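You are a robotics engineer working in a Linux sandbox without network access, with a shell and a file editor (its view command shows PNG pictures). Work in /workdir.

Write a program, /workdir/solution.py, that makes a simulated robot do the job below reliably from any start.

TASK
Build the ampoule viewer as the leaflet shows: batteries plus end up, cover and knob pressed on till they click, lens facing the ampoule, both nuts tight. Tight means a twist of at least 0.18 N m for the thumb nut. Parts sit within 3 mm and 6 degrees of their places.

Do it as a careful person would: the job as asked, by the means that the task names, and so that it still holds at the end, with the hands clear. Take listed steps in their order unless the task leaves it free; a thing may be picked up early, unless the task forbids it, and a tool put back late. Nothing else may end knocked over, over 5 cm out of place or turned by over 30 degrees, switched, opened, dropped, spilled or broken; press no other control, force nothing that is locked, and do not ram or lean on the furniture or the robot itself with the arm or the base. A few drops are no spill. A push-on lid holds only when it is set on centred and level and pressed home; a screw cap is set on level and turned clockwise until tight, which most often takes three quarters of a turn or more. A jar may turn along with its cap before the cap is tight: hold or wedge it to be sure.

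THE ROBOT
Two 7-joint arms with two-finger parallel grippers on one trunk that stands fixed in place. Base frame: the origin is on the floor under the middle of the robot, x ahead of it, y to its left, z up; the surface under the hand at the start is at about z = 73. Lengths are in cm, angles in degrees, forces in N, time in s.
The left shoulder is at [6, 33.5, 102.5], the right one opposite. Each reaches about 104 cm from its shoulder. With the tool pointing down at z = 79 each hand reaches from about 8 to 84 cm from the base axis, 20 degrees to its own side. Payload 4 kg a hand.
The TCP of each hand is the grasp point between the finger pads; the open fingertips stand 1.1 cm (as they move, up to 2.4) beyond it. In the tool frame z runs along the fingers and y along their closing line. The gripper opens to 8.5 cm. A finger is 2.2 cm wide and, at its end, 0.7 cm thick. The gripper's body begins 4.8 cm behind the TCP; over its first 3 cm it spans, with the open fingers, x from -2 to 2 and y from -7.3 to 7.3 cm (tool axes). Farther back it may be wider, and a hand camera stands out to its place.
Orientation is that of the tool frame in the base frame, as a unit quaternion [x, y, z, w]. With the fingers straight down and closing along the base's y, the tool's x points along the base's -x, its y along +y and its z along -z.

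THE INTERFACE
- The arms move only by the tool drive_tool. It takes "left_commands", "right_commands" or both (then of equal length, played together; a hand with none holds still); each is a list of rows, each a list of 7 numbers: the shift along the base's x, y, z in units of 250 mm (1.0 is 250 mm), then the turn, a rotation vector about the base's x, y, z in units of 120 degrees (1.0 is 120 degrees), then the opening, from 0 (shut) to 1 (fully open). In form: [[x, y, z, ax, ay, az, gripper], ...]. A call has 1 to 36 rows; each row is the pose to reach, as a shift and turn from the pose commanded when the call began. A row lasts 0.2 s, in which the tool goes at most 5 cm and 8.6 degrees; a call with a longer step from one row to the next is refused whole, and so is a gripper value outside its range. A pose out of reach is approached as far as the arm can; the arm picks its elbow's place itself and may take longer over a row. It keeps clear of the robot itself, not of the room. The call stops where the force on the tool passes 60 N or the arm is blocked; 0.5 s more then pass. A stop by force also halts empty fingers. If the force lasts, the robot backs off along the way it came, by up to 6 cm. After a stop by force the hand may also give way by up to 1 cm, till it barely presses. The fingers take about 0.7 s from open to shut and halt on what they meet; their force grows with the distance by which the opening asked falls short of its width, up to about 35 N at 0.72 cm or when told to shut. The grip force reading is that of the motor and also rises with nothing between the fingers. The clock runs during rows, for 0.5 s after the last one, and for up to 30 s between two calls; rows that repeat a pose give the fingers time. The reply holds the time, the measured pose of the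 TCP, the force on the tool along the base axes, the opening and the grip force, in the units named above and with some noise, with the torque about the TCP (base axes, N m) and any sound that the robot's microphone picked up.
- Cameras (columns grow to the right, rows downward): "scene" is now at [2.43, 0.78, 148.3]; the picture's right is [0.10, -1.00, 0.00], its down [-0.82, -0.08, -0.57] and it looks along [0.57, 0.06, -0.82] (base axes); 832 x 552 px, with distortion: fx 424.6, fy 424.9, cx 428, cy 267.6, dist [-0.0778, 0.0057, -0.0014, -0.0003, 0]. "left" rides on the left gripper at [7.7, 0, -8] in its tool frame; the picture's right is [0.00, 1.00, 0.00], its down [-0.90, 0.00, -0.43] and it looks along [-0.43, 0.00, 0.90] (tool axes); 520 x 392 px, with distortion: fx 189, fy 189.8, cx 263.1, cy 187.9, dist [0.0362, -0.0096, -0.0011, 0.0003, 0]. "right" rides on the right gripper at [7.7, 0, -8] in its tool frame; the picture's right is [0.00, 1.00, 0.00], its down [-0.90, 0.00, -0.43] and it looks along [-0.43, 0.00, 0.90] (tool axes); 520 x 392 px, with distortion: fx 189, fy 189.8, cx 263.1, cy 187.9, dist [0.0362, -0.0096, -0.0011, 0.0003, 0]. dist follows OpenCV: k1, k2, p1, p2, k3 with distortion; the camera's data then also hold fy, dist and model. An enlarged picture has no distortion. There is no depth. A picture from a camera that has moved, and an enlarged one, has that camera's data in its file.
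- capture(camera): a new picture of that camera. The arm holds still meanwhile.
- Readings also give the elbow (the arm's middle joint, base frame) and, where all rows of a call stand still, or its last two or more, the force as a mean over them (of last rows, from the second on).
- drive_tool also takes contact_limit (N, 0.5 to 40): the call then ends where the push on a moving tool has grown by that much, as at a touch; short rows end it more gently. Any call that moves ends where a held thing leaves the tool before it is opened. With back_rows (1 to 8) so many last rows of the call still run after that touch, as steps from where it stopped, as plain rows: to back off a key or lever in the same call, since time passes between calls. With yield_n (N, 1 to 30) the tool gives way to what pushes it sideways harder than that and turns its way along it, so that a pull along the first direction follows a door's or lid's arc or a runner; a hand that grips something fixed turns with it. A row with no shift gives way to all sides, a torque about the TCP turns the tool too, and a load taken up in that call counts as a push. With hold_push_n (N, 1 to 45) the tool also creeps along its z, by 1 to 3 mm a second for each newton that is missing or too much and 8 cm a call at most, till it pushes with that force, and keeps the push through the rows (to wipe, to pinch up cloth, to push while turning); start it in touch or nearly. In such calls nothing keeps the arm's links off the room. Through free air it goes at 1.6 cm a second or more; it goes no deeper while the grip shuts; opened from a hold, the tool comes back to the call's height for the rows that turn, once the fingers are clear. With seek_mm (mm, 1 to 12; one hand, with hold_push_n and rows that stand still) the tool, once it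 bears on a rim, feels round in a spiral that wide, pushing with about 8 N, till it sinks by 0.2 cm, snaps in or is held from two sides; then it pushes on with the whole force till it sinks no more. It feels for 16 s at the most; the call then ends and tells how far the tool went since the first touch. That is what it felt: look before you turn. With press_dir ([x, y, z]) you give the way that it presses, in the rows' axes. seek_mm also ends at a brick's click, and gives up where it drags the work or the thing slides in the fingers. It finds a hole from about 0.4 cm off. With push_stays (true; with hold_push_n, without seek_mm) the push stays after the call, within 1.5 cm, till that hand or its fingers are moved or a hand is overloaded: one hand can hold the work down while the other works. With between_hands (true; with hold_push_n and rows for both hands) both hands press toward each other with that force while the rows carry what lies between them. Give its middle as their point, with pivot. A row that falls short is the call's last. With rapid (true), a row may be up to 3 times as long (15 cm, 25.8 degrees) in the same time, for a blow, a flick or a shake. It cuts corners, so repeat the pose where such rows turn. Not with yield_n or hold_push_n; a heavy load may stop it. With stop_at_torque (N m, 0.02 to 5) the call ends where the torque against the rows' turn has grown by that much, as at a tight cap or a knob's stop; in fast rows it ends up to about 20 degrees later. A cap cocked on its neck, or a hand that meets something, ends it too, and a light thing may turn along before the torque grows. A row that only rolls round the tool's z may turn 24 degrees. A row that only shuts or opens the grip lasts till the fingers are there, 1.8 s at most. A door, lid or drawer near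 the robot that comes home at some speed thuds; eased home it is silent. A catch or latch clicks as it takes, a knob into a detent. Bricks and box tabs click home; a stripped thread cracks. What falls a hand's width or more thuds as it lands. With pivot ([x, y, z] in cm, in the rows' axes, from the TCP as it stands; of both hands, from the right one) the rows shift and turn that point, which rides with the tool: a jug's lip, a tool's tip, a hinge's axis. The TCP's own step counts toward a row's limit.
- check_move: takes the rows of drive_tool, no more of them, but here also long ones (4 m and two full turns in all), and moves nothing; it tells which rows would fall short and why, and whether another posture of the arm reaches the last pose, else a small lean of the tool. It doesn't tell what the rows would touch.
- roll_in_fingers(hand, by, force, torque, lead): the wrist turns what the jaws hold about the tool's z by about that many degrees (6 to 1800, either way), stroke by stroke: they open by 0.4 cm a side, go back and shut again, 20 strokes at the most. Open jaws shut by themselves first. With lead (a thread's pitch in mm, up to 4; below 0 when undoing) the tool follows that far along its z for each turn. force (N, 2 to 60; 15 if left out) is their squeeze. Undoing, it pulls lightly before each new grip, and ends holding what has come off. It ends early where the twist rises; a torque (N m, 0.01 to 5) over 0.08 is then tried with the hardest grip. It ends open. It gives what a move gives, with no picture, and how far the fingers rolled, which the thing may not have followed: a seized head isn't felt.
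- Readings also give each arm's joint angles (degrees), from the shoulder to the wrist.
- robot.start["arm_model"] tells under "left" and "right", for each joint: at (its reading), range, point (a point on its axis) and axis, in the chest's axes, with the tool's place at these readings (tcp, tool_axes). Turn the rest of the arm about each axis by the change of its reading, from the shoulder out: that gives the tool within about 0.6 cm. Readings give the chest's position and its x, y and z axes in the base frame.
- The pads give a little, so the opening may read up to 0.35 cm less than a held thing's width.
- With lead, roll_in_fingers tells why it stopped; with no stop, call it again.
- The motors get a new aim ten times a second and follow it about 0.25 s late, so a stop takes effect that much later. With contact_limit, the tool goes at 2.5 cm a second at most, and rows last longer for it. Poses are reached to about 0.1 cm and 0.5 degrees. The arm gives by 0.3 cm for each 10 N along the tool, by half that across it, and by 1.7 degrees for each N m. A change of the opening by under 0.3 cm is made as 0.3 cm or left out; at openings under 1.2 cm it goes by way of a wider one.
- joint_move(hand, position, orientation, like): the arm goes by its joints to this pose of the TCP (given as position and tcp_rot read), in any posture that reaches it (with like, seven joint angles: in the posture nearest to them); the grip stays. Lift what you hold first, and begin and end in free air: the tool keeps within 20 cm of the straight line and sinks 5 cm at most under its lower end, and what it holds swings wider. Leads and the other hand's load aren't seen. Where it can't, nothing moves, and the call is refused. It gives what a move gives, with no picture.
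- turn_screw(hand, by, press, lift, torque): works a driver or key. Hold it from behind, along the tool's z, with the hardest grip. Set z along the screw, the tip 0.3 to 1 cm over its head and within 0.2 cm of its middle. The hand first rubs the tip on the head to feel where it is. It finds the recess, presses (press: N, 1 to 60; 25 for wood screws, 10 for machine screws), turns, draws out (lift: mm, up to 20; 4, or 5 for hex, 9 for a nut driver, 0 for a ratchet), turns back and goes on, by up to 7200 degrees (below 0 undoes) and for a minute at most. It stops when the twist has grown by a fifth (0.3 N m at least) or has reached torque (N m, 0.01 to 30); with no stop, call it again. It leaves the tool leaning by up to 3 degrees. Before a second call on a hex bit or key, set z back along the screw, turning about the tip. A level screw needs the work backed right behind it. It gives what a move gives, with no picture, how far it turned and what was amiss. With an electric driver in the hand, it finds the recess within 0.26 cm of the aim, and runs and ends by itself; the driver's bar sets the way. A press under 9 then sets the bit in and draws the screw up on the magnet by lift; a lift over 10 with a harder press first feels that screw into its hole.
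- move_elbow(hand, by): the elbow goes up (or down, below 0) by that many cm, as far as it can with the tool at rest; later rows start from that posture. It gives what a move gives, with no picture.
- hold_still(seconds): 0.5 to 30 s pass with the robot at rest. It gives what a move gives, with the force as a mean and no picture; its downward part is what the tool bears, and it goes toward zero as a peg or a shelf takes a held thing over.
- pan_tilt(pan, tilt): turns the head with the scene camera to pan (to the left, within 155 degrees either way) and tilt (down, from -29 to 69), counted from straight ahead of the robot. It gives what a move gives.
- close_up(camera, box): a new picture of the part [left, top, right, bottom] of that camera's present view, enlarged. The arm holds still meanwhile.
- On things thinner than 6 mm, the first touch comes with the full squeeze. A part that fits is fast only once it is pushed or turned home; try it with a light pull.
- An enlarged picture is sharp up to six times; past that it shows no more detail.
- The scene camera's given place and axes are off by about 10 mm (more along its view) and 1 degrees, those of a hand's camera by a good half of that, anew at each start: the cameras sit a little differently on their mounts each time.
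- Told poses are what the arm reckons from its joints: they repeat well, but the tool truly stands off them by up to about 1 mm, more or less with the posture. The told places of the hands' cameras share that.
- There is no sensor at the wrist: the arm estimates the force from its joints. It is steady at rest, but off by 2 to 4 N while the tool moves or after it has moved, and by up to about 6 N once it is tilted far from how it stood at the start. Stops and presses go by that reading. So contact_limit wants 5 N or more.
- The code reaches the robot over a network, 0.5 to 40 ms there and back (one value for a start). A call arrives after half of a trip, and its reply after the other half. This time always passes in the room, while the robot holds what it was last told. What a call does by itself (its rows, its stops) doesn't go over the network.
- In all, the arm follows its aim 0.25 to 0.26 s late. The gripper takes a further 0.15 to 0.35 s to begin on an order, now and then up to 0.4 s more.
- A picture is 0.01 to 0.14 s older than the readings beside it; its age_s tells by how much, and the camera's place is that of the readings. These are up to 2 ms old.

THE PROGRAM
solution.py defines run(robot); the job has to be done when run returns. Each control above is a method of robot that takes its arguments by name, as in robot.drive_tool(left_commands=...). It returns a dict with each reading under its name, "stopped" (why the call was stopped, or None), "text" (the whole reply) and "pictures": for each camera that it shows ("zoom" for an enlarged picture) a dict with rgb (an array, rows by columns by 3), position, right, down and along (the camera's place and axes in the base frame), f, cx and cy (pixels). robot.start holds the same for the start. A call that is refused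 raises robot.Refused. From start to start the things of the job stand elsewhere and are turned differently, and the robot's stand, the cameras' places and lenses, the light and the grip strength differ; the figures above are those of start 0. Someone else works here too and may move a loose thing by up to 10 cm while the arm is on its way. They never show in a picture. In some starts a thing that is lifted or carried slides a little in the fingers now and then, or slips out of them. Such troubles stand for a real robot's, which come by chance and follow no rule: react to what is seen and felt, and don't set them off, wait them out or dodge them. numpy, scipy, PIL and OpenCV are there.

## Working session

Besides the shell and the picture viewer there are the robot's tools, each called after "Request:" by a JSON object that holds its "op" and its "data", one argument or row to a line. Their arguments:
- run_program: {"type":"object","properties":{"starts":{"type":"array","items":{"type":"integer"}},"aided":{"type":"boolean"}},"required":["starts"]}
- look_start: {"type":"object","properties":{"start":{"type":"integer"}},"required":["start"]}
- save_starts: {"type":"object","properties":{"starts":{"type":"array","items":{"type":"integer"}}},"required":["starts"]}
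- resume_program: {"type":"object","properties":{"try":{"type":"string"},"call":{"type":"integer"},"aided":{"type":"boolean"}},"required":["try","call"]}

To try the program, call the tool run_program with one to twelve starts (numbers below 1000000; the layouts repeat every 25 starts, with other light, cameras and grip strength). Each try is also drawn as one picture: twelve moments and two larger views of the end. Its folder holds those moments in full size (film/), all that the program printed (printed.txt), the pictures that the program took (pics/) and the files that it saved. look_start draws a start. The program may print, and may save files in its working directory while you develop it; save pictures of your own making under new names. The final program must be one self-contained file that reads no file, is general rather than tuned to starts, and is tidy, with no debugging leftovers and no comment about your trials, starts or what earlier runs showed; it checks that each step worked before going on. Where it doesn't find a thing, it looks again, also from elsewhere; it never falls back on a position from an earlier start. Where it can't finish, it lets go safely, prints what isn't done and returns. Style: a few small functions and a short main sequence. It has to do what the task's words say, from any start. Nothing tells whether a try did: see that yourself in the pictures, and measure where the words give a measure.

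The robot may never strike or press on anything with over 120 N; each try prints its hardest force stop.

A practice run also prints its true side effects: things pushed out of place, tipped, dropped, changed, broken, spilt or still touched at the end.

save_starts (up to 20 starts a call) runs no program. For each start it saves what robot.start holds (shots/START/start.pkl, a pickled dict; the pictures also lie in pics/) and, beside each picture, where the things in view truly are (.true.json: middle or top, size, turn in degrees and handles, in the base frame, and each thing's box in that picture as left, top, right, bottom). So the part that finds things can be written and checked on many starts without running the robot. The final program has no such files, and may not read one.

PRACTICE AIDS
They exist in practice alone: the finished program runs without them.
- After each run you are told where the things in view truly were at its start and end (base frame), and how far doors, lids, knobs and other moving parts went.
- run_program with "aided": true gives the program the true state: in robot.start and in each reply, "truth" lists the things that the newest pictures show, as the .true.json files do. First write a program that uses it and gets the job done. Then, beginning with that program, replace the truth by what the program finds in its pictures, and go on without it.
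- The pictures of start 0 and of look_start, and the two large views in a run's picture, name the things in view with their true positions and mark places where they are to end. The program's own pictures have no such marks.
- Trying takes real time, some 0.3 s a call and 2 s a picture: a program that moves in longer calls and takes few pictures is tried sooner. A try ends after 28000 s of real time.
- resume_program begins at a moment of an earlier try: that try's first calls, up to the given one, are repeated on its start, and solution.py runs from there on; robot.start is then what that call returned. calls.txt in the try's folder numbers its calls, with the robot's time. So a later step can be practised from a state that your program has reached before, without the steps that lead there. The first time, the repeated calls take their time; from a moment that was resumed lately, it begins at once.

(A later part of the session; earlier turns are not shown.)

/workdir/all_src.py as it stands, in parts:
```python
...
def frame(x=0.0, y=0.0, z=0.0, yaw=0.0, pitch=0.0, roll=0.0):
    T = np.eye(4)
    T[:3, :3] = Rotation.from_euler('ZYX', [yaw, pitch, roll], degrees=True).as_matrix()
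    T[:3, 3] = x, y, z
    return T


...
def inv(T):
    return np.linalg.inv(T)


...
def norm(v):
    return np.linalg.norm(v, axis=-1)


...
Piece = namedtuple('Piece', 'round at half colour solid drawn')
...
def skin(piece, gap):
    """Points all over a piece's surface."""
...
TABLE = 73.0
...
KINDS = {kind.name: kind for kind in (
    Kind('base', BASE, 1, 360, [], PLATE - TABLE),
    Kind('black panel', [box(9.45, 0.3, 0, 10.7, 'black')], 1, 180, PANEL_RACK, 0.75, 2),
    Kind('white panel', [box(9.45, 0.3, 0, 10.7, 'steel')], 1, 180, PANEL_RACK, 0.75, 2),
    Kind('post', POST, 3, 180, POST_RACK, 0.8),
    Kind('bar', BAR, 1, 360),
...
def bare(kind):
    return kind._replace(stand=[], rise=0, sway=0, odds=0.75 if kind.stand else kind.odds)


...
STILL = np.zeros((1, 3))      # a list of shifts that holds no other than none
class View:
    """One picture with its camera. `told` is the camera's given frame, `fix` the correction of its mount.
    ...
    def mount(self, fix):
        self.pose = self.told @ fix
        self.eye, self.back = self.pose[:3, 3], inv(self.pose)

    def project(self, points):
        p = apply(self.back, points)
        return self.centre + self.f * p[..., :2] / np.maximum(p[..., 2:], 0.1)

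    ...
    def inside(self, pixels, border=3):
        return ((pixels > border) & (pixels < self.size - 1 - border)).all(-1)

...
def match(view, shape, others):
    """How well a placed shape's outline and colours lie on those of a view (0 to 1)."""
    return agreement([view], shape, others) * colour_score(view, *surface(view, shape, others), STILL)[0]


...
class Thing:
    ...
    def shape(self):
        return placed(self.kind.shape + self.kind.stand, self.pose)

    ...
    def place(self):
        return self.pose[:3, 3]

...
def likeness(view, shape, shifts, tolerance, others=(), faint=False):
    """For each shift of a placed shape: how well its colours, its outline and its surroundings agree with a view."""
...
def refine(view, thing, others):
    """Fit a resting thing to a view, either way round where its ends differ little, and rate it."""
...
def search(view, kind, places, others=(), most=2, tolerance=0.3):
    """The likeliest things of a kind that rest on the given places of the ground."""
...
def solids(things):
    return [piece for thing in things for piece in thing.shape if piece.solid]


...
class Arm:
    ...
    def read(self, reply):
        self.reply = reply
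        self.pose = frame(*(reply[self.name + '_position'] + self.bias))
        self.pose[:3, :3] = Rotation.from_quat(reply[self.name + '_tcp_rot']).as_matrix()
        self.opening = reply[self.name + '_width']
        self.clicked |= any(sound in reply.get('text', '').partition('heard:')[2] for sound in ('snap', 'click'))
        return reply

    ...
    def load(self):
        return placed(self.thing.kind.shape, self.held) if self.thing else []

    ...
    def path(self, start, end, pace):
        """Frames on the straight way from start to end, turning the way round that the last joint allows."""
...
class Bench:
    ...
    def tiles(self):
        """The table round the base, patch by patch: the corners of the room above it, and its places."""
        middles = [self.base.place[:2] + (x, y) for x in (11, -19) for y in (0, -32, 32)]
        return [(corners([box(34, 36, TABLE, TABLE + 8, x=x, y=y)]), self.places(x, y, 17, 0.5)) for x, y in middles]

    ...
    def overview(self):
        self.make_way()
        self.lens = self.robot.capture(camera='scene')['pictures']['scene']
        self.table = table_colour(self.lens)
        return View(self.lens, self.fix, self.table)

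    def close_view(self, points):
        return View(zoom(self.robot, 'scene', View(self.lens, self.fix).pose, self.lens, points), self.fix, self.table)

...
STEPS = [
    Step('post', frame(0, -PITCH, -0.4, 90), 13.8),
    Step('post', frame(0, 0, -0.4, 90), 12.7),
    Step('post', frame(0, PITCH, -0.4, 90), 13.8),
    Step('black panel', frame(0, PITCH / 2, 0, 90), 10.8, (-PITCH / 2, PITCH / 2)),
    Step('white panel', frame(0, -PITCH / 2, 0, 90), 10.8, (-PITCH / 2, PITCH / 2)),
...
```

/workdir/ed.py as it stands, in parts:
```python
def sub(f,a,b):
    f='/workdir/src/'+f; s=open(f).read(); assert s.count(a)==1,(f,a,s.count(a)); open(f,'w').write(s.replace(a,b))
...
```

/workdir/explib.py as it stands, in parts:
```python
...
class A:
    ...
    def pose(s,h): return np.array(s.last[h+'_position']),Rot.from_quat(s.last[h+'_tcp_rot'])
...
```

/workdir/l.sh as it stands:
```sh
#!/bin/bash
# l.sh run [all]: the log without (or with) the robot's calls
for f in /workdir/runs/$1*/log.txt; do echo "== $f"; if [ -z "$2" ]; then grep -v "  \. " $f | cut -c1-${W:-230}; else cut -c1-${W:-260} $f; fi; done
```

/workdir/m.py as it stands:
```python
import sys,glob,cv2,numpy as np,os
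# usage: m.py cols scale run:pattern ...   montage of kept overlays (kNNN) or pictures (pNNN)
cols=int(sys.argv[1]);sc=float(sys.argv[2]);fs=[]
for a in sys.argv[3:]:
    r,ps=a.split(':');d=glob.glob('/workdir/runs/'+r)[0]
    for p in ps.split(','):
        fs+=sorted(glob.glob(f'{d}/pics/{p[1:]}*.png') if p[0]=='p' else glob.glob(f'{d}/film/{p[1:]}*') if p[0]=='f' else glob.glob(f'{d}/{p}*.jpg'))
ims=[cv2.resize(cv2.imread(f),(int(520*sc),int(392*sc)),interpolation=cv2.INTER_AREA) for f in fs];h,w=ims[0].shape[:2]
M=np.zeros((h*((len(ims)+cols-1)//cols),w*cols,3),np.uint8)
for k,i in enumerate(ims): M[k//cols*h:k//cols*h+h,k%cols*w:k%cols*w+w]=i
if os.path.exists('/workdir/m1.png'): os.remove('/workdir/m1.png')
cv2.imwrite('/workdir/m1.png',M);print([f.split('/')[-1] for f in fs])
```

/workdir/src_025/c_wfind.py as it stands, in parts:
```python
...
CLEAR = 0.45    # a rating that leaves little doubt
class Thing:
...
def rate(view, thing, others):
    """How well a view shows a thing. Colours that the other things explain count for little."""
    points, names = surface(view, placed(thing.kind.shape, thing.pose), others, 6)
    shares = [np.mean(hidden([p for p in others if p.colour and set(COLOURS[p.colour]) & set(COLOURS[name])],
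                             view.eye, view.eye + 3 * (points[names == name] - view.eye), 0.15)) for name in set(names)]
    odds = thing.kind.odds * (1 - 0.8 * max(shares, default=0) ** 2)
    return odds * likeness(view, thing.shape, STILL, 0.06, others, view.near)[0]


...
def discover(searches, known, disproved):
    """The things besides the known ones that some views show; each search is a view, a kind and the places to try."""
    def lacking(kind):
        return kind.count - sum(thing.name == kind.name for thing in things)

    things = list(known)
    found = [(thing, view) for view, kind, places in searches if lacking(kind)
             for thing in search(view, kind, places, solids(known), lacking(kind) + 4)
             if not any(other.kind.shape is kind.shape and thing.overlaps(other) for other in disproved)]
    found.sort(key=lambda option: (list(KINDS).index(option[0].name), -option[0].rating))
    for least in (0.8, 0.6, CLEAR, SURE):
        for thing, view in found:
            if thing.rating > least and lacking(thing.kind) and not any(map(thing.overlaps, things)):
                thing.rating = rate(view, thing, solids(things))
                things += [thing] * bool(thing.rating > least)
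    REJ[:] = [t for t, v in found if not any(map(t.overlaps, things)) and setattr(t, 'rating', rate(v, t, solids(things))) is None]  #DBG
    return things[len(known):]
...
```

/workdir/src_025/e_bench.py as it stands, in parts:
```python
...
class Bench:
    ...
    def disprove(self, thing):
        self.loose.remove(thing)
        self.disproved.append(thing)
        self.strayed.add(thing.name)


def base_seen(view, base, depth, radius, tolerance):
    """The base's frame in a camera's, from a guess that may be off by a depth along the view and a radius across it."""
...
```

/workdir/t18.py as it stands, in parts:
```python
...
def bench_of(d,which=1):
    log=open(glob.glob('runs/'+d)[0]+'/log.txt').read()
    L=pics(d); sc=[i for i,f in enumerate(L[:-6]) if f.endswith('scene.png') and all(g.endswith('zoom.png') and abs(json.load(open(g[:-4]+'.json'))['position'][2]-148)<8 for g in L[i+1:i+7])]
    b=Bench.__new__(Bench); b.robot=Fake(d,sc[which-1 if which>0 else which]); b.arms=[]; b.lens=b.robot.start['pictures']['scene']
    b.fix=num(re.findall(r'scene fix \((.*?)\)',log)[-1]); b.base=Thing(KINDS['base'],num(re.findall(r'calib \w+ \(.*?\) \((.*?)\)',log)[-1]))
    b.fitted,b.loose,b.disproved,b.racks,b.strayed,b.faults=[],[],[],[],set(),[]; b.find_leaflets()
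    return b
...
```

```bash
cd /workdir; W=210 ./l.sh 025_start37 | awk '/SEATED cover/{f=1} f' | grep -v "aim error" | head -70 | sed 's/vial[^;]*; //g'
```

```text
[236] SEATED cover (0.05 0.01 -0.13 | 0.0 0.1 0.1) rate 0.829
[236] plan stalk right cost 1.515 w 1.2 (47.36 -16.05 79.15 | 165.0 -0.0 180.0) (49.13 -7.53 79.15 | 105.0 0.0 180.0)
[238] inspect stalk (47.36 -16.05 74.60 | -0.0 0.0 0.0) -> (47.27 -16.80 73.00 | -0.0 -0.0 -0.0) 0.273 [0:0.00 0:0.27 0:0.21 0:0.21]
[238] TROUBLE the stalk is not where it was seen 
[247] survey nut 40.6,-5.6,73.0 0 r91; cup 53.6,-40.4,73.0 0 r89; nut 70.8,-30.8,73.0 0 r86; vial 
[250] plan stalk_ right cost 16.491 w 3.86 (79.93 -22.07 75.71 | -0.3 -30.0 -180.0) (29.11 -22.60 75.71 | 180.0 -30.0 180.0)
[252] inspect stalk (80.11 -22.13 73.00 | -90.3 0.0 0.0) -> (80.36 -25.07 73.00 | -90.8 -0.0 -0.0) 0.479 [1:0.39 0:0.16 0:0.27 0:0.16 1:0.36 1:0.20 1:0.48]
[277] plan nut right cost 4.269 w 2.52 (70.76 -30.84 75.75 | 75.0 -0.0 -180.0) (30.93 -2.54 75.75 | 135.0 0.0 180.0)
[279] inspect nut (70.76 -30.84 73.00 | 0.0 0.0 0.0) -> (70.79 -30.80 73.01 | -0.0 -0.0 0.0) 0.842 [0:0.84 0:0.84]
[282] gripped nut 0.08 28.9 (0.03 -0.00 -0.03 | -0.2 -0.0 0.2)
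[283] hold nut S (0.01 0.02 -0.03 | 0.0 0.2 0.4) 0.96 0.95 
[287] hold nut  (0.01 -0.01 0.00 | -0.0 0.1 0.1) 1.0 0.96 
[292] stopped nut (-0.01 0.02 -0.04 | 0.3 -0.1 -0.0)
[326] TROUBLE no hand can take the stalk 
[333] survey nut 30.9,-2.5,73.0 0 r92; nut 40.6,-5.6,73.0 0 r91; cup 53.6,-40.4,73.0 0 r89; vial 6
[364] TROUBLE no hand can take the stalk 
[371] survey nut 30.9,-2.5,73.0 0 r92; nut 40.6,-5.6,73.0 0 r91; cup 53.6,-40.4,73.0 0 r89; vial 6
[374] plan stalk_ right cost 16.746 w 3.86 (79.99 -16.96 75.71 | 180.0 30.0 180.0) (29.11 -22.60 75.71 | -0.0 30.0 180.0)
[376] inspect stalk (80.17 -17.02 73.00 | -90.0 0.0 0.0) -> (80.06 -14.12 73.00 | 89.1 0.0 0.0) 0.566 [1:0.53 0:0.29 0:0.21 0:0.23 1:0.39 1:0.53 1:0.57]
[380] plan stalk_ right cost 16.429 w 3.86 (79.88 -14.06 75.71 | 179.1 30.0 -180.0) (29.11 -22.60 75.71 | -0.0 30.0 180.0)
[382] inspect stalk (80.06 -14.12 73.00 | 89.1 0.0 0.0) -> (80.05 -14.10 72.99 | 89.3 0.0 -0.0) 0.537 [1:0.54 0:0.23 0:0.19 0:0.16 1:0.47 1:0.35 1:0.54]
[384] gripped stalk 1.54 0.3 (0.15 -0.17 0.51 | 0.2 0.3 0.5)
[384] TROUBLE the fingers did not get round the stalk 
[393] survey nut 30.9,-2.5,73.0 0 r92; nut 40.6,-5.6,73.0 0 r91; cup 53.6,-40.4,73.0 0 r89; lens 3
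[424] TROUBLE no hand can take the stalk 
[431] survey nut 30.9,-2.5,73.0 0 r92; nut 40.6,-5.6,73.0 0 r91; cup 53.6,-40.4,73.0 0 r89; lens 3
[462] TROUBLE no hand can take the stalk 
[469] survey nut 30.9,-2.5,73.0 0 r92; nut 40.6,-5.6,73.0 0 r91; cup 53.6,-40.4,73.0 0 r89; lens 3
[500] TROUBLE no hand can take the stalk 
[507] survey nut 30.9,-2.5,73.0 0 r92; nut 40.6,-5.6,73.0 0 r91; cup 53.6,-40.4,73.0 0 r89; lens 3
[510] plan stalk_ left cost 6.703 w 1.2 (47.70 40.70 75.65 | -0.4 0.0 -180.0) (28.93 -22.54 75.65 | -90.0 0.0 180.0)
[512] inspect stalk (47.70 40.70 73.00 | 179.6 -0.0 -0.0) -> (50.39 40.03 73.01 | 0.6 0.0 -0.0) 0.72 [1:0.24 0:0.06 0:0.29 0:0.33 1:0.72 1:0.49 1:0.54]
[516] plan stalk_ left cost 6.654 w 1.2 (50.39 40.03 75.66 | 0.6 0.0 180.0) (28.93 -22.54 75.65 | -90.0 0.0 180.0)
[518] inspect stalk (50.39 40.03 73.01 | 0.6 0.0 -0.0) -> (50.26 40.03 73.01 | -0.1 -0.0 0.0) 0.688 [1:0.69 0:0.06 0:0.38 0:0.39 1:0.69 1:0.32 1:0.35]
[520] gripped stalk 1.52 0.1 (0.02 0.03 1.44 | 0.2 -0.2 -0.1)
[520] TROUBLE the fingers did not get round the stalk 
[529] survey nut 30.9,-2.5,73.0 0 r92; nut 40.6,-5.6,73.0 0 r91; cup 53.6,-40.4,73.0 0 r89; lens 3
[532] plan stalk_ right cost 10.894 w 3.86 (27.70 31.60 75.71 | 90.0 -20.0 -180.0) (28.67 -22.48 75.71 | 180.0 -20.0 180.0)
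[534] inspect stalk (27.64 31.34 73.00 | -0.0 0.0 -0.0) -> (29.19 33.06 73.00 | 100.7 -0.0 -0.0) 0.621 [1:0.33 0:0.24 0:0.27 1:0.56 1:0.33 1:0.62]
[538] plan stalk_ left cost 11.911 w 1.2 (28.94 34.41 75.51 | -79.3 -55.0 -180.0) (30.83 -22.54 76.43 | -0.0 35.0 180.0)
[540] inspect stalk (29.19 33.06 73.00 | 100.7 -0.0 -0.0) -> (29.54 31.63 73.00 | 0.0 -0.0 -0.0) 0.491 [1:0.35 0:0.00 0:0.00 0:0.00 1:0.00 1:0.16 1:0.49]
[544] plan stalk_ right cost 10.889 w 3.86 (29.60 31.89 75.71 | 90.0 -20.0 180.0) (28.67 -22.48 75.71 | 180.0 -20.0 180.0)
[546] inspect stalk (29.54 31.63 73.00 | 0.0 -0.0 -0.0) -> (29.57 31.69 73.00 | -0.8 -0.0 -0.0) 0.371 [1:0.37 0:0.22 0:0.30 1:0.37 1:0.37 1:0.37]
[549] gripped stalk -0.86 0.0 (-0.04 0.00 0.02 | -0.3 -0.0 -0.4)
[549] TROUBLE the fingers did not get round the stalk 
[559] survey nut 30.9,-2.5,73.0 0 r91; nut 40.6,-5.6,73.0 0 r91; cup 53.6,-40.4,73.0 0 r89; vial 5
[562] plan stalk_ left cost 7.995 w 3.86 (47.78 40.71 75.47 | -90.2 -0.0 -180.0) (28.93 -22.60 75.47 | 180.0 0.0 -180.0)
[564] inspect stalk (47.72 40.71 73.00 | 179.8 0.0 0.0) -> (47.03 40.62 72.99 | -178.9 0.0 0.0) 0.677 [1:0.39 0:0.32 0:0.27 0:0.29 1:0.68 1:0.55 1:0.50]
[566] gripped stalk 1.5 0.3 (0.05 0.09 1.27 | 0.0 0.3 -0.2)
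[566] TROUBLE the fingers did not get round the stalk 
[575] survey nut 30.9,-2.5,73.0 0 r91; nut 40.6,-5.6,73.0 0 r91; cup 53.6,-40.4,73.0 0 r89; vial 5
[575] plan stalk right cost 1.816 w 1.2 (77.00 -8.12 77.72 | 45.0 -10.0 -180.0) (49.20 -7.82 79.31 | 105.0 -10.0 180.0)
[577] inspect stalk (77.21 -7.91 73.00 | -0.0 0.0 0.0) -> (77.25 -7.92 73.00 | -0.0 0.0 -0.0) 0.738 [0:0.74 0:0.74 0:0.06 0:0.16 1:0.37 1:0.29 1:0.26]
[580] gripped stalk -0.04 22.0 (0.05 0.10 0.00 | 0.5 0.1 -0.0)
[581] hold stalk S (0.09 0.04 0.00 | -0.1 0.1 -0.4) 0.13 0.18 
[584] hold stalk  (0.02 -0.03 -1.94 | 0.0 -0.3 0.4) 0.26 0.28 SLID
[585] seat stalk (0.01 0.02 -0.02 | 0.0 -0.0 0.0) [0.52]
[590] stopped stalk (-0.02 0.01 -0.67 | -0.3 0.0 0.4)
[593] SEATED stalk (0.03 0.01 0.01 | -0.0 0.1 -0.0) rate 0.622
[593] plan cup right cost 3.519 w 3.18 (53.71 -40.09 76.51 | 75.0 10.0 -180.0) (53.48 -7.39 78.15 | 150.0 10.0 -180.0)
[595] inspect cup (53.64 -40.36 73.00 | -0.0 0.0 -0.0) -> (53.71 -40.34 72.99 | -0.0 0.0 -0.0) 0.787 [0:0.79 0:0.79 0:0.16]
[598] gripped cup -0.03 31.8 (0.04 0.01 0.04 | 0.1 -0.4 0.1)
[599] hold cup S (0.05 0.03 -0.03 | 0.0 0.5 0.1) 0.81 0.82 
[602] hold cup  (0.01 -0.01 -0.01 | -0.0 0.0 0.0) 0.89 0.85 
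[603] seat cup (-0.08 0.02 0.00 | 0.0 -0.0 0.0) [0.02]
[608] stopped cup (0.03 0.01 -0.03 | 0.0 -0.0 0.0)
[611] SEATED cup (-0.07 0.03 -0.03 | -0.0 -0.6 0.0) rate 0.849
[611] plan ampoule right cost 3.982 w 1.6 (45.53 -36.27 78.14 | 75.0 0.0 180.0) (53.72 -7.53 80.44 | 165.0 0.0 -180.0)
[613] inspect ampoule (45.53 -36.27 73.40 | -0.0 -0.0 -0.0) -> (45.49 -36.28 73.40 | -0.0 -0.0 -0.0) 0.679 [0:0.68 0:0.68 0:0.14]
[616] gripped ampoule -0.04 18.8 (0.03 -0.03 0.05 | 0.0 -0.1 0.1)
```

```bash
cd /workdir; cat t42.py t18.py; grep -h "survey" runs/025_start37/log.txt | grep -o "^\[[0-9]*\]\|stalk[^;]*" | paste -sd' '; python3 m.py 4 0.62 025_start37:k238,k252,k376,k512,k534,k546,k564,k577
```

```text
from t18 import *
import dev; dev.LOG=lambda *a:None
def job(a):
    r,w,name=a
    b=bench_of(r,w); b.strayed={name}; b.overview()
    b.fitted=[Thing(bare(KINDS[s.name]),b.base.pose@s.seat) for s in STEPS[:[s.name for s in STEPS].index(name)]]
    close=[(b.close_view(room),places) for room,places in b.tiles()]
    known=[b.base,*b.fitted]
    F=[t for p in close for j in b.searches(name,*p) for t in search(*j,solids(known),4)]
    F.sort(key=lambda t:-t.rating)
    return '%s %s %s '%(r,w,b.robot.L[b.robot.k][-13:])+'; '.join('%s%.1f,%.1f r%d'%('_'*bool(t.kind.righted),*t.place[:2],100*t.rating) for t in F[:7])
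if __name__=='__main__':
    with mp.Pool(2) as p: print('\n'.join(p.map(job,[('023_start101',w,'stalk') for w in (-17,-15,-13,-12)]+[('023_start103',w,'stalk') for w in (-20,-12,-8,-3)]+[('022_start100',-3,'stalk'),('021_start80',-3,'stalk')])))
"""first survey of stored runs, against the truth"""
from dev import *
import re,multiprocessing as mp
def num(s): 
    a=[float(x) for x in s.replace('|',' ').split()]; return frame(*a)
class Fake:
    def __init__(s,d,k):
        s.L=pics(d); s.k=k; s.start={'pictures':{'scene':pic(s.L[k])}}
    def capture(s,**k): s.k+=1; return {'pictures':{'scene':pic(s.L[s.k-1])}}
    def close_up(s,**k): s.k+=1; return {'pictures':{'zoom':pic(s.L[s.k-1])}}
def bench_of(d,which=1):
    log=open(glob.glob('runs/'+d)[0]+'/log.txt').read()
    L=pics(d); sc=[i for i,f in enumerate(L[:-6]) if f.endswith('scene.png') and all(g.endswith('zoom.png') and abs(json.load(open(g[:-4]+'.json'))['position'][2]-148)<8 for g in L[i+1:i+7])]
    b=Bench.__new__(Bench); b.robot=Fake(d,sc[which-1 if which>0 else which]); b.arms=[]; b.lens=b.robot.start['pictures']['scene']
    b.fix=num(re.findall(r'scene fix \((.*?)\)',log)[-1]); b.base=Thing(KINDS['base'],num(re.findall(r'calib \w+ \(.*?\) \((.*?)\)',log)[-1]))
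    b.fitted,b.loose,b.disproved,b.racks,b.strayed,b.faults=[],[],[],[],set(),[]; b.find_leaflets()
    return b
def one(d):
    import dev; dev.LOG=lambda *a:None
    b=bench_of(d); t0=time.process_time(); b.survey(); tr=truth(int(d.split('start')[1])%25); out=[]
    for t in b.loose:
        if t.name in GRIPS:
            e=min([norm((T-t.pose)[:2,3]) for n,T in tr if n==t.name]+[99])
            if e>1 or (t.rating<.55 or t.name in ("battery","ampoule")): out.append('%s%s r%d'%('FALSE(%.0f,%.0f) '%tuple(t.place[:2])*int(e>1),t.name,100*t.rating))
    for n,T in tr:
        if not any(t.name==n and norm((T-t.pose)[:2,3])<1 for t in b.loose): out.append('miss %s(%.0f,%.0f)'%(n,*T[:2,3]))
    return '%s %.0fs vials %d | '%(d,time.process_time()-t0,len(b.named('vial')))+'; '.join(out)
if __name__=='__main__':
    D=sys.argv[1:] or [os.path.basename(d) for d in sorted(glob.glob('runs/01[678]*'))]
    with mp.Pool(os.cpu_count()) as p: print('\n'.join(p.map(one,D)))
[29] stalk 76.8,-6.3,73.0 0 r45 [154] stalk 47.4,-16.1,74.6 0 r42 [247] stalk_ 80.1,-22.1,73.0 -90 r60 [333] stalk_ 80.5,9.4,73.0 -92 r57 [371] stalk_ 80.2,-17.0,73.0 -90 r55 [393] stalk_ 81.1,-28.7,73.0 -90 r65 [431] stalk_ 86.0,-31.3,73.0 170 r48 [469] stalk_ 81.2,5.5,73.0 -78 r43 [507] stalk_ 47.7,40.7,73.0 179 r43 [529] stalk_ 27.6,31.3,73.0 0 r42 [559] stalk_ 47.7,40.7,73.0 179 r40 [575] stalk 77.2,-7.9,73.0 0 r66
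['k238_inspect_stalk.jpg', 'k252_inspect_stalk.jpg', 'k376_inspect_stalk.jpg', 'k512_inspect_stalk.jpg', 'k534_inspect_stalk.jpg', 'k546_inspect_stalk.jpg', 'k564_inspect_stalk.jpg', 'k577_inspect_stalk.jpg']
```

View /workdir/m1.png

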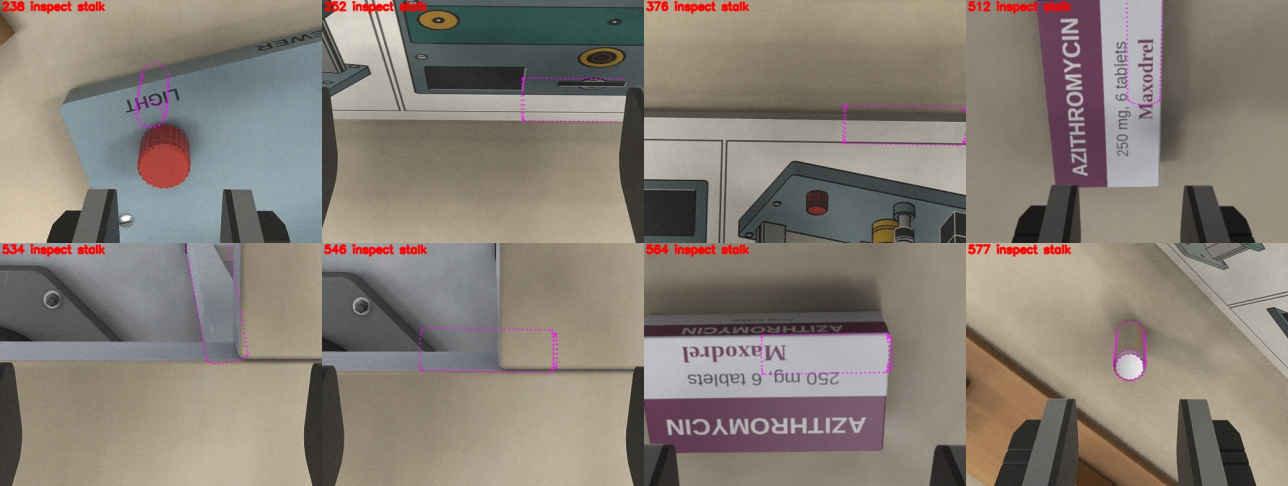

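```bash
cd /workdir; export OMP_NUM_THREADS=1; cat > t50.py <<'E'
from t18 import *
import dev; dev.LOG=lambda *a:None
def job(a):
    r,w,name,true=a
    b=bench_of(r,w); b.overview()
    b.fitted=[Thing(bare(KINDS[s.name]),b.base.pose@s.seat) for s in STEPS[:[s.name for s in STEPS].index(name)]]*(w>1)
    close=[(b.close_view(room),places) for room,places in b.tiles()]
    known=[b.base,*b.fitted]; k=KINDS[name]
    v,P=close[0]
    mid=np.r_[P.mean(0)[:2],TABLE]; sc=likeness(v,Thing(k,frame(*mid)).shape,P-mid,.3)
    near=norm(P[:,:2]-true)<.8
    t=refine(v,Thing(k,frame(*true,73)),solids(known))
    F=[t for t in search(v,k,P,solids(known),8)]
    if w in (3,12):
        u=v.project(np.array([*true,75.])).astype(int); cv2.imwrite(f'/tmp/s{w}.png',cv2.resize(v.rgb.astype(np.uint8)[max(u[1]-100,0):u[1]+100,u[0]-150:u[0]+150,::-1],None,fx=2,fy=2))
    return '%s coarse %.2f fine %.2f %s | '%(w,sc[near].max(),t.rating,t.place)+'; '.join('%.1f,%.1f r%d'%(*t.place[:2],100*t.rating) for t in F)
if __name__=='__main__':
    with mp.Pool(2) as p: print('\n'.join(p.map(job,[('025_start37',w,'stalk',(77.2,-7.9)) for w in range(1,13)])))
E
python3 t50.py; python3 -c "
import cv2,numpy as np
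cv2.imwrite('/workdir/m1.png',np.hstack([cv2.resize(cv2.imread(f'/tmp/s{w}.png'),(600,400)) for w in (3,12)]))"
```

```text
1 coarse 0.54 fine 0.56 [77.126 -7.81  73.   ] | 67.6,-8.7 r0; 76.7,-6.2 r47; 68.4,4.0 r0; 67.3,-21.3 r0; 79.2,-21.9 r15; 66.8,3.9 r0; 68.8,-21.7 r0; 65.8,-20.9 r0
2 coarse 0.59 fine 0.63 [77.126 -7.806 73.   ] | 79.9,-12.0 r17; 79.2,-21.1 r19; 79.5,-1.7 r27; 80.4,-10.4 r20; 65.4,-7.5 r0; 77.1,-7.8 r63; 79.4,-13.6 r11; 78.8,-15.6 r14
3 coarse 0.59 fine 0.63 [77.126 -7.805 73.   ] | 79.9,-12.1 r16; 79.2,-21.1 r19; 79.5,-1.7 r26; 79.7,8.3 r29; 80.4,-10.4 r16; 65.4,-7.5 r0; 77.1,-7.8 r63; 79.4,-13.6 r11
4 coarse 0.59 fine 0.64 [77.118 -7.805 73.   ] | 79.9,-12.1 r16; 79.2,-21.0 r18; 79.5,-1.7 r27; 79.7,8.3 r28; 80.4,-10.4 r17; 65.4,-7.5 r0; 77.1,-7.8 r63; 78.7,-15.6 r15
5 coarse 0.59 fine 0.64 [77.121 -7.805 73.   ] | 79.9,-12.2 r14; 79.2,-20.9 r17; 79.5,-1.7 r26; 79.7,8.3 r29; 80.4,-10.5 r17; 65.4,-7.5 r0; 77.1,-7.8 r64; 79.2,-14.0 r15
6 coarse 0.62 fine 0.65 [77.122 -7.809 73.   ] | 80.9,-11.6 r18; 80.4,8.3 r28; 80.2,-20.2 r21; 80.3,-1.7 r27; 80.3,-13.6 r13; 77.1,-7.8 r64; 65.4,-7.5 r0; 80.3,-22.1 r14
7 coarse 0.62 fine 0.66 [77.12  -7.813 73.   ] | 80.9,-11.6 r18; 80.4,8.3 r27; 80.2,-20.2 r22; 80.3,-1.7 r27; 77.1,-7.8 r65; 80.3,-13.6 r13; 65.4,-7.5 r0; 80.2,-22.2 r13
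8 coarse 0.62 fine 0.67 [77.121 -7.813 73.   ] | 80.9,-11.6 r19; 80.4,8.3 r27; 80.2,-20.2 r21; 80.3,-1.7 r26; 77.1,-7.8 r66; 80.3,-13.5 r14; 65.4,-7.5 r0; 80.3,-22.0 r15
9 coarse 0.61 fine 0.66 [77.118 -7.813 73.   ] | 80.9,-11.6 r18; 80.4,8.3 r27; 80.2,-20.2 r21; 80.3,-1.7 r27; 77.1,-7.8 r65; 80.3,-13.5 r12; 65.4,-7.5 r0; 80.3,-22.1 r14
10 coarse 0.61 fine 0.66 [77.12  -7.814 73.   ] | 80.4,8.3 r27; 80.9,-11.6 r18; 80.2,-20.2 r21; 80.3,-1.7 r27; 80.3,-13.5 r14; 77.1,-7.8 r65; 65.4,-7.5 r0; 80.3,-22.1 r14
11 coarse 0.61 fine 0.66 [77.126 -7.821 73.   ] | 80.9,-11.6 r19; 80.4,8.3 r27; 80.2,-21.4 r18; 80.3,-1.7 r27; 77.1,-7.8 r65; 80.3,-13.5 r12; 65.4,-7.5 r0; 79.8,-15.2 r13
12 coarse 0.61 fine 0.67 [77.123 -7.814 73.   ] | 80.9,-11.6 r18; 80.4,8.3 r26; 80.2,-20.2 r17; 80.3,-1.7 r27; 80.3,-13.5 r14; 77.1,-7.8 r66; 65.4,-7.5 r0; 79.8,-15.2 r14
```

View /workdir/m1.png

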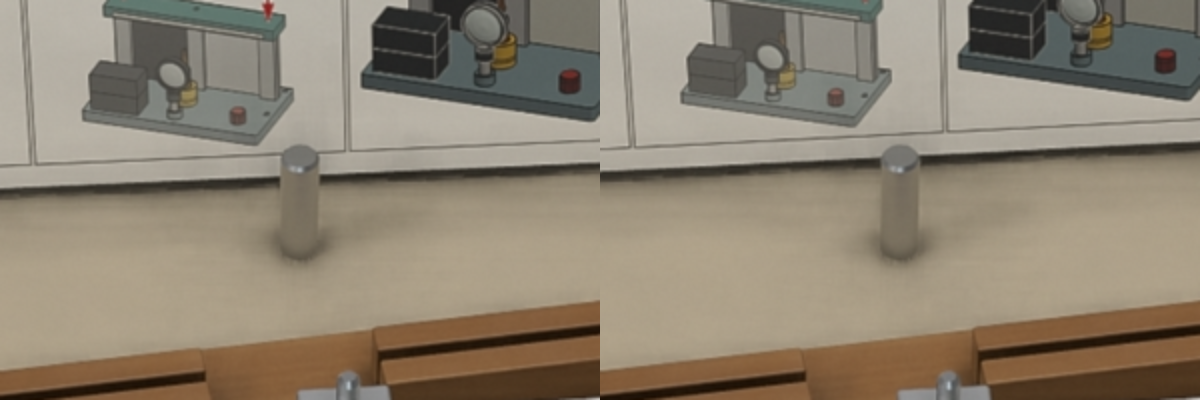

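```bash
cd /workdir; export OMP_NUM_THREADS=1; cat t40.py; cat > t51.py <<'E'
from dev import *
import re
def vw(f):
    d=pickle.load(open(f,'rb')); v=View.__new__(View); v.told=d['told']; v.f=d['f']; v.centre=d['centre']; v.rgb=d['rgb'].astype(np.float32); v.size=np.array(v.rgb.shape[1::-1]); v.table=d['table']; v.near=True
    v.blockers=[Piece(*p) for p in d['blockers']]; v.blurs={}; v.masks={}; v.mount(inv(d['told'])@d['pose']); return v,[Piece(*p) for p in d['shape']]
if __name__=='__main__':
  for d in sorted(glob.glob('runs/02*')):
    if not os.path.exists(d+'/log.txt'): continue
    L=open(d+'/log.txt').read().split('\n')
    for i,l in enumerate(L):
        m=re.match(r'\[(\d+)\] inspect (stalk|post|ampoule|battery) .*-> \((.*?)\) ([\d.]+)',l)
        if not m: continue
        f=d+'/k%03d.pkl'%int(m[1])
        if not os.path.exists(f): continue
        v,sh=vw(f)
        if sh[0].half[2]>0: continue
        nxt=next((x for x in L[i+1:] if 'gripped' in x or 'TROUBLE' in x or 'plan ' in x),'')
        ax=sh[0].at[:3,0]*2*sh[0].half[0]
        S=np.array([0,.3,-.3,.6,-.6])[:,None]*ax
        P=np.vstack([skin(p,.5) for p in sh[1:]]); 
        print(d[5:],m[1],m[2],m[4],'in %.2f'%v.inside(v.project(P)).mean(),np.round(likeness(v,sh,S,.06,(),True),2),nxt.split('] ')[-1][:24])
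E
python3 t51.py | grep stalk
```

```text
from t18 import *
import dev; dev.LOG=lambda *a:None
C=[('021_start75',351,frame(51.67,10.93,74.6,165),1),('021_start80',695,frame(41.55,4.69,73,-3),1),('021_start80',742,frame(37.24,2.5,73,-100),1),('022_start100',324,frame(63.02,-27.12,73,-54),1),('022_start100',343,frame(26.63,22.53,73,-95),1),('022_start100',433,frame(27.2,22.9,73,-94),1),('023_start101',904,frame(73.06,-9.57,73,40),1),('023_start101',925,frame(37.04,2.44,73,90),1),('023_start101',1152,frame(36.8,2.6,73,90),1),('023_start103',2095,frame(46.4,5.9,73,160),1),('023_start103',984,frame(46.4,6.2,73,160),1),
('023_start103',1586,frame(53.6,0,74.6,102),0),('023_start103',1632,frame(53.55,.38,74.6,102),0),('023_start103',1417,frame(51,44,73,0),0),('023_start103',1457,frame(81.9,17.5,73,0),0),('022_start100',445,frame(77.2,21.2,73,0),0)]
if __name__=='__main__':
  ims=[]
  for r,n,T,ok in C:
    b=bench_of(r); v,_=kept(r,n); others=solids([b.base]); k=KK('stalk')[1]
    F=[settle(v,f,others) for f in search(v,k,b.places(*T[:2,3],2.5,.2),others,3,.15)+[Thing(k,T)]]; t=max(F,key=lambda f:f.rating)
    sh=t.shape; P,N=surface(v,sh,others,6)
    print(r,n,ok,'%.2f'%t.rating,'off %.1f'%norm((t.pose-T)[:2,3]),{str(c):round(float(colour_score(v,P[N==c],N[N==c],STILL)[0]),2) for c in set(N)},'edge %.2f'%edge_score(v,sh,STILL,.06,others,True)[0])
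    ims.append(label(crop(v,[sh],200,1),'%d %.2f'%(ok,t.rating)))
  sheet(ims,'m1.png',6)
021_start75 351 stalk 0.499 in 1.00 [0.55 0.22 0.25 0.18 0.18] TROUBLE no hand can take
021_start75 365 stalk 0.469 in 1.00 [0.52 0.21 0.23 0.17 0.18] TROUBLE no hand can take
021_start80 695 stalk 0.448 in 1.00 [0.51 0.2  0.24 0.18 0.18] gripped stalk 0.0 17.0 (
021_start80 713 stalk 0.557 in 1.00 [0.63 0.22 0.31 0.12 0.34] gripped stalk -0.04 16.7
021_start80 742 stalk 0.366 in 1.00 [0.42 0.12 0.15 0.12 0.19] gripped stalk 0.0 19.2 (
022_start100 324 stalk 0.315 in 1.00 [0.36 0.14 0.17 0.08 0.15] gripped stalk -0.01 30.8
022_start100 343 stalk 0.38 in 1.00 [0.43 0.21 0.22 0.22 0.15] gripped stalk -0.01 30.0
022_start100 373 stalk 0.349 in 1.00 [0.4  0.19 0.21 0.16 0.13] gripped stalk -0.01 30.7
022_start100 403 stalk 0.327 in 1.00 [0.37 0.17 0.18 0.16 0.14] gripped stalk -0.01 29.6
023_start101 904 stalk 0.403 in 1.00 [0.46 0.23 0.24 0.2  0.16] gripped stalk 0.14 27.7 
023_start101 925 stalk 0.451 in 1.00 [0.51 0.17 0.28 0.09 0.26] gripped stalk -0.04 25.9
023_start101 958 stalk 0.762 in 1.00 [0.38 0.32 0.38 0.2  0.29] TROUBLE no hand can take
023_start101 1027 stalk 0.738 in 1.00 [0.36 0.3  0.36 0.25 0.27] TROUBLE no hand can take
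023_start101 1152 stalk 0.434 in 1.00 [0.49 0.33 0.27 0.24 0.2 ] plan stalk_ right cost 1
023_start101 1158 stalk 0.473 in 1.00 [0.54 0.17 0.26 0.09 0.28] gripped stalk -0.04 20.7
023_start101 1186 stalk 0.542 in 1.00 [0.62 0.35 0.32 0.24 0.21] plan stalk_ right cost 1
023_start101 1192 stalk 0.439 in 1.00 [0.5  0.15 0.25 0.09 0.29] gripped stalk -0.04 20.9
023_start101 1220 stalk 0.456 in 1.00 [0.52 0.32 0.28 0.22 0.22] plan stalk_ right cost 1
023_start101 1226 stalk 0.459 in 1.00 [0.52 0.16 0.26 0.09 0.28] gripped stalk -0.04 21.0
023_start103 1586 stalk 0.42 in 1.00 [0.42 0.26 0.25 0.24 0.25] plan cup right cost 3.19
023_start103 1632 stalk 0.349 in 0.78 [0.37 0.31 0.28 0.12 0.22] plan ampoule_ right cost
023_start103 2095 stalk 0.294 in 1.00 [0.33 0.16 0.21 0.11 0.16] TROUBLE the stalk is not
025_start37 252 stalk 0.479 in 0.68 [0.42 0.26 0.34 0.08 0.36] plan nut right cost 4.26
025_start37 376 stalk 0.566 in 0.86 [0.49 0.42 0.41 0.14 0.41] plan stalk_ right cost 1
025_start37 382 stalk 0.537 in 1.00 [0.47 0.45 0.47 0.4  0.44] gripped stalk 1.54 0.3 (
025_start37 512 stalk 0.72 in 0.68 [0.63 0.36 0.41 0.11 0.48] plan stalk_ left cost 6.
025_start37 518 stalk 0.688 in 1.00 [0.6  0.25 0.42 0.15 0.48] gripped stalk 1.52 0.1 (
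025_start37 534 stalk 0.621 in 0.64 [0.54 0.26 0.25 0.05 0.13] plan stalk_ left cost 11
025_start37 540 stalk 0.491 in 1.00 [0.43 0.31 0.38 0.24 0.29] plan stalk_ right cost 1
025_start37 546 stalk 0.371 in 1.00 [0.32 0.27 0.32 0.31 0.29] gripped stalk -0.86 0.0 
025_start37 564 stalk 0.677 in 1.00 [0.59 0.26 0.37 0.18 0.43] gripped stalk 1.5 0.3 (0
```

```bash
cd /workdir; export OMP_NUM_THREADS=1; python3 - <<'E'
from ed import *
sub('c_wfind.py','''    """How well a view shows a thing. Colours that the other things explain count for little."""
''','''    """How well a view shows a thing. Colours that the other things explain count for little, and so does the outline of
    a fallen part if it fits about as well farther along."""
''')
sub('c_wfind.py','''    return odds * likeness(view, thing.shape, STILL, 0.06, others, view.near)[0]
''','''    length = 2 * thing.kind.shape[0].half[0] * thing.pose[:3, 0]
    here, *beyond = likeness(view, thing.shape, np.outer([0, 0.7, -0.7], length), 0.06, others, view.near)
    return odds * (np.clip(3.4 * here - 4 * max(beyond), 0, here) if thing.kind.righted else here)
''')
sub('c_wfind.py','lacking(kind) + 4)','lacking(kind) + 9)')
sub('e_bench.py','''        self.strayed.add(thing.name)


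def base_seen''','''        if thing.rating > CLEAR:
            self.strayed.add(thing.name)


def base_seen''')
E
python3 build.py; cat > t52.py <<'E'
from t42 import *
if __name__=='__main__':
    with mp.Pool(2) as p: print('\n'.join(p.map(job,[('023_start101',w,'stalk') for w in (-17,-13,-12)]+[('023_start103',w,'stalk') for w in (-20,-8)]+[('022_start100',-3,'stalk'),('021_start80',-3,'stalk'),('025_start37',3,'stalk'),('025_start37',7,'stalk')])))
E
python3 t52.py; python3 t40.py
```

```text
023_start101 -17 931_scene.png _70.7,-10.5 r66; _73.0,-10.0 r58; _52.0,-43.8 r58; _79.3,25.1 r57; _51.0,-42.5 r51; _27.7,41.5 r44; 49.3,-42.1 r43
023_start101 -13 1185_zoom.png _36.7,2.5 r82; _52.0,-43.8 r57; _79.3,25.1 r56; _59.5,-43.1 r54; _51.0,-42.4 r45; _27.7,41.5 r44; 56.4,-42.3 r41
023_start101 -12 1219_zoom.png _36.6,2.5 r81; _52.0,-43.8 r57; _79.3,25.2 r56; 35.3,3.7 r55; _51.0,-42.5 r53; 35.3,1.3 r48; 49.3,-42.2 r45
023_start103 -20 222_scene.png _34.7,-0.6 r55; _34.7,5.7 r55; _36.2,4.3 r53; _85.5,13.8 r52; _85.7,-7.4 r52; _57.6,-49.2 r51; _85.6,-8.9 r49
023_start103 -8 662_scene.png _57.9,-48.4 r56; _85.7,-7.4 r51; _85.6,13.8 r51; _56.3,-47.2 r50; 45.0,6.0 r49; _32.4,36.3 r48; _85.5,-9.1 r47
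022_start100 -3 /819_zoom.png _38.7,14.6 r76; _79.8,26.6 r64; _79.7,25.9 r63; _80.1,11.1 r61; _26.9,23.1 r61; _27.6,23.2 r56; 55.7,41.9 r54
021_start80 -3 867_scene.png 49.0,2.7 r67; _49.5,2.7 r57; _44.3,17.4 r56; _44.3,17.4 r56; 43.9,17.2 r50; _27.5,41.5 r48; _51.0,-42.2 r47
025_start37 3 280_scene.png _80.4,9.4 r58; _52.7,-53.5 r49; _81.2,-19.6 r47; _27.6,31.4 r42; _51.9,-52.4 r42; _81.1,7.0 r40; 48.2,-55.3 r40
025_start37 7 465_scene.png _81.7,5.2 r52; _52.7,-53.5 r50; _72.4,-54.3 r45; _27.6,31.4 r42; _51.9,-52.4 r42; _47.6,40.8 r40; 48.2,-55.3 r40
021_start75 351 1 0.54 off 0.0 {'steel': 0.79} edge 0.60
021_start80 695 1 0.59 off 0.0 {'steel': 1.0} edge 0.51
021_start80 742 1 0.48 off 0.0 {'steel': 1.0} edge 0.42
022_start100 324 1 0.41 off 0.0 {'steel': 1.0} edge 0.36
022_start100 343 1 0.52 off 0.1 {'steel': 1.0} edge 0.45
022_start100 433 1 0.43 off 0.2 {'steel': 1.0} edge 0.38
023_start101 904 1 0.49 off 0.0 {'steel': 0.92} edge 0.46
023_start101 925 1 0.59 off 0.0 {'steel': 1.0} edge 0.51
023_start101 1152 1 0.55 off 0.1 {'steel': 0.97} edge 0.49
023_start103 2095 1 0.36 off 0.0 {'steel': 0.94} edge 0.33
023_start103 984 1 0.32 off 0.5 {'steel': 0.93} edge 0.30
023_start103 1586 0 0.39 off 0.1 {'steel': 0.73} edge 0.46
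023_start103 1632 0 0.32 off 0.0 {'steel': 0.7} edge 0.42
023_start103 1417 0 0.44 off 1.8 {'steel': 1.0} edge 0.63
023_start103 1457 0 0.47 off 3.3 {'steel': 1.0} edge 0.41
022_start100 445 0 0.15 off 0.2 {'steel': 0.71} edge 0.18
```

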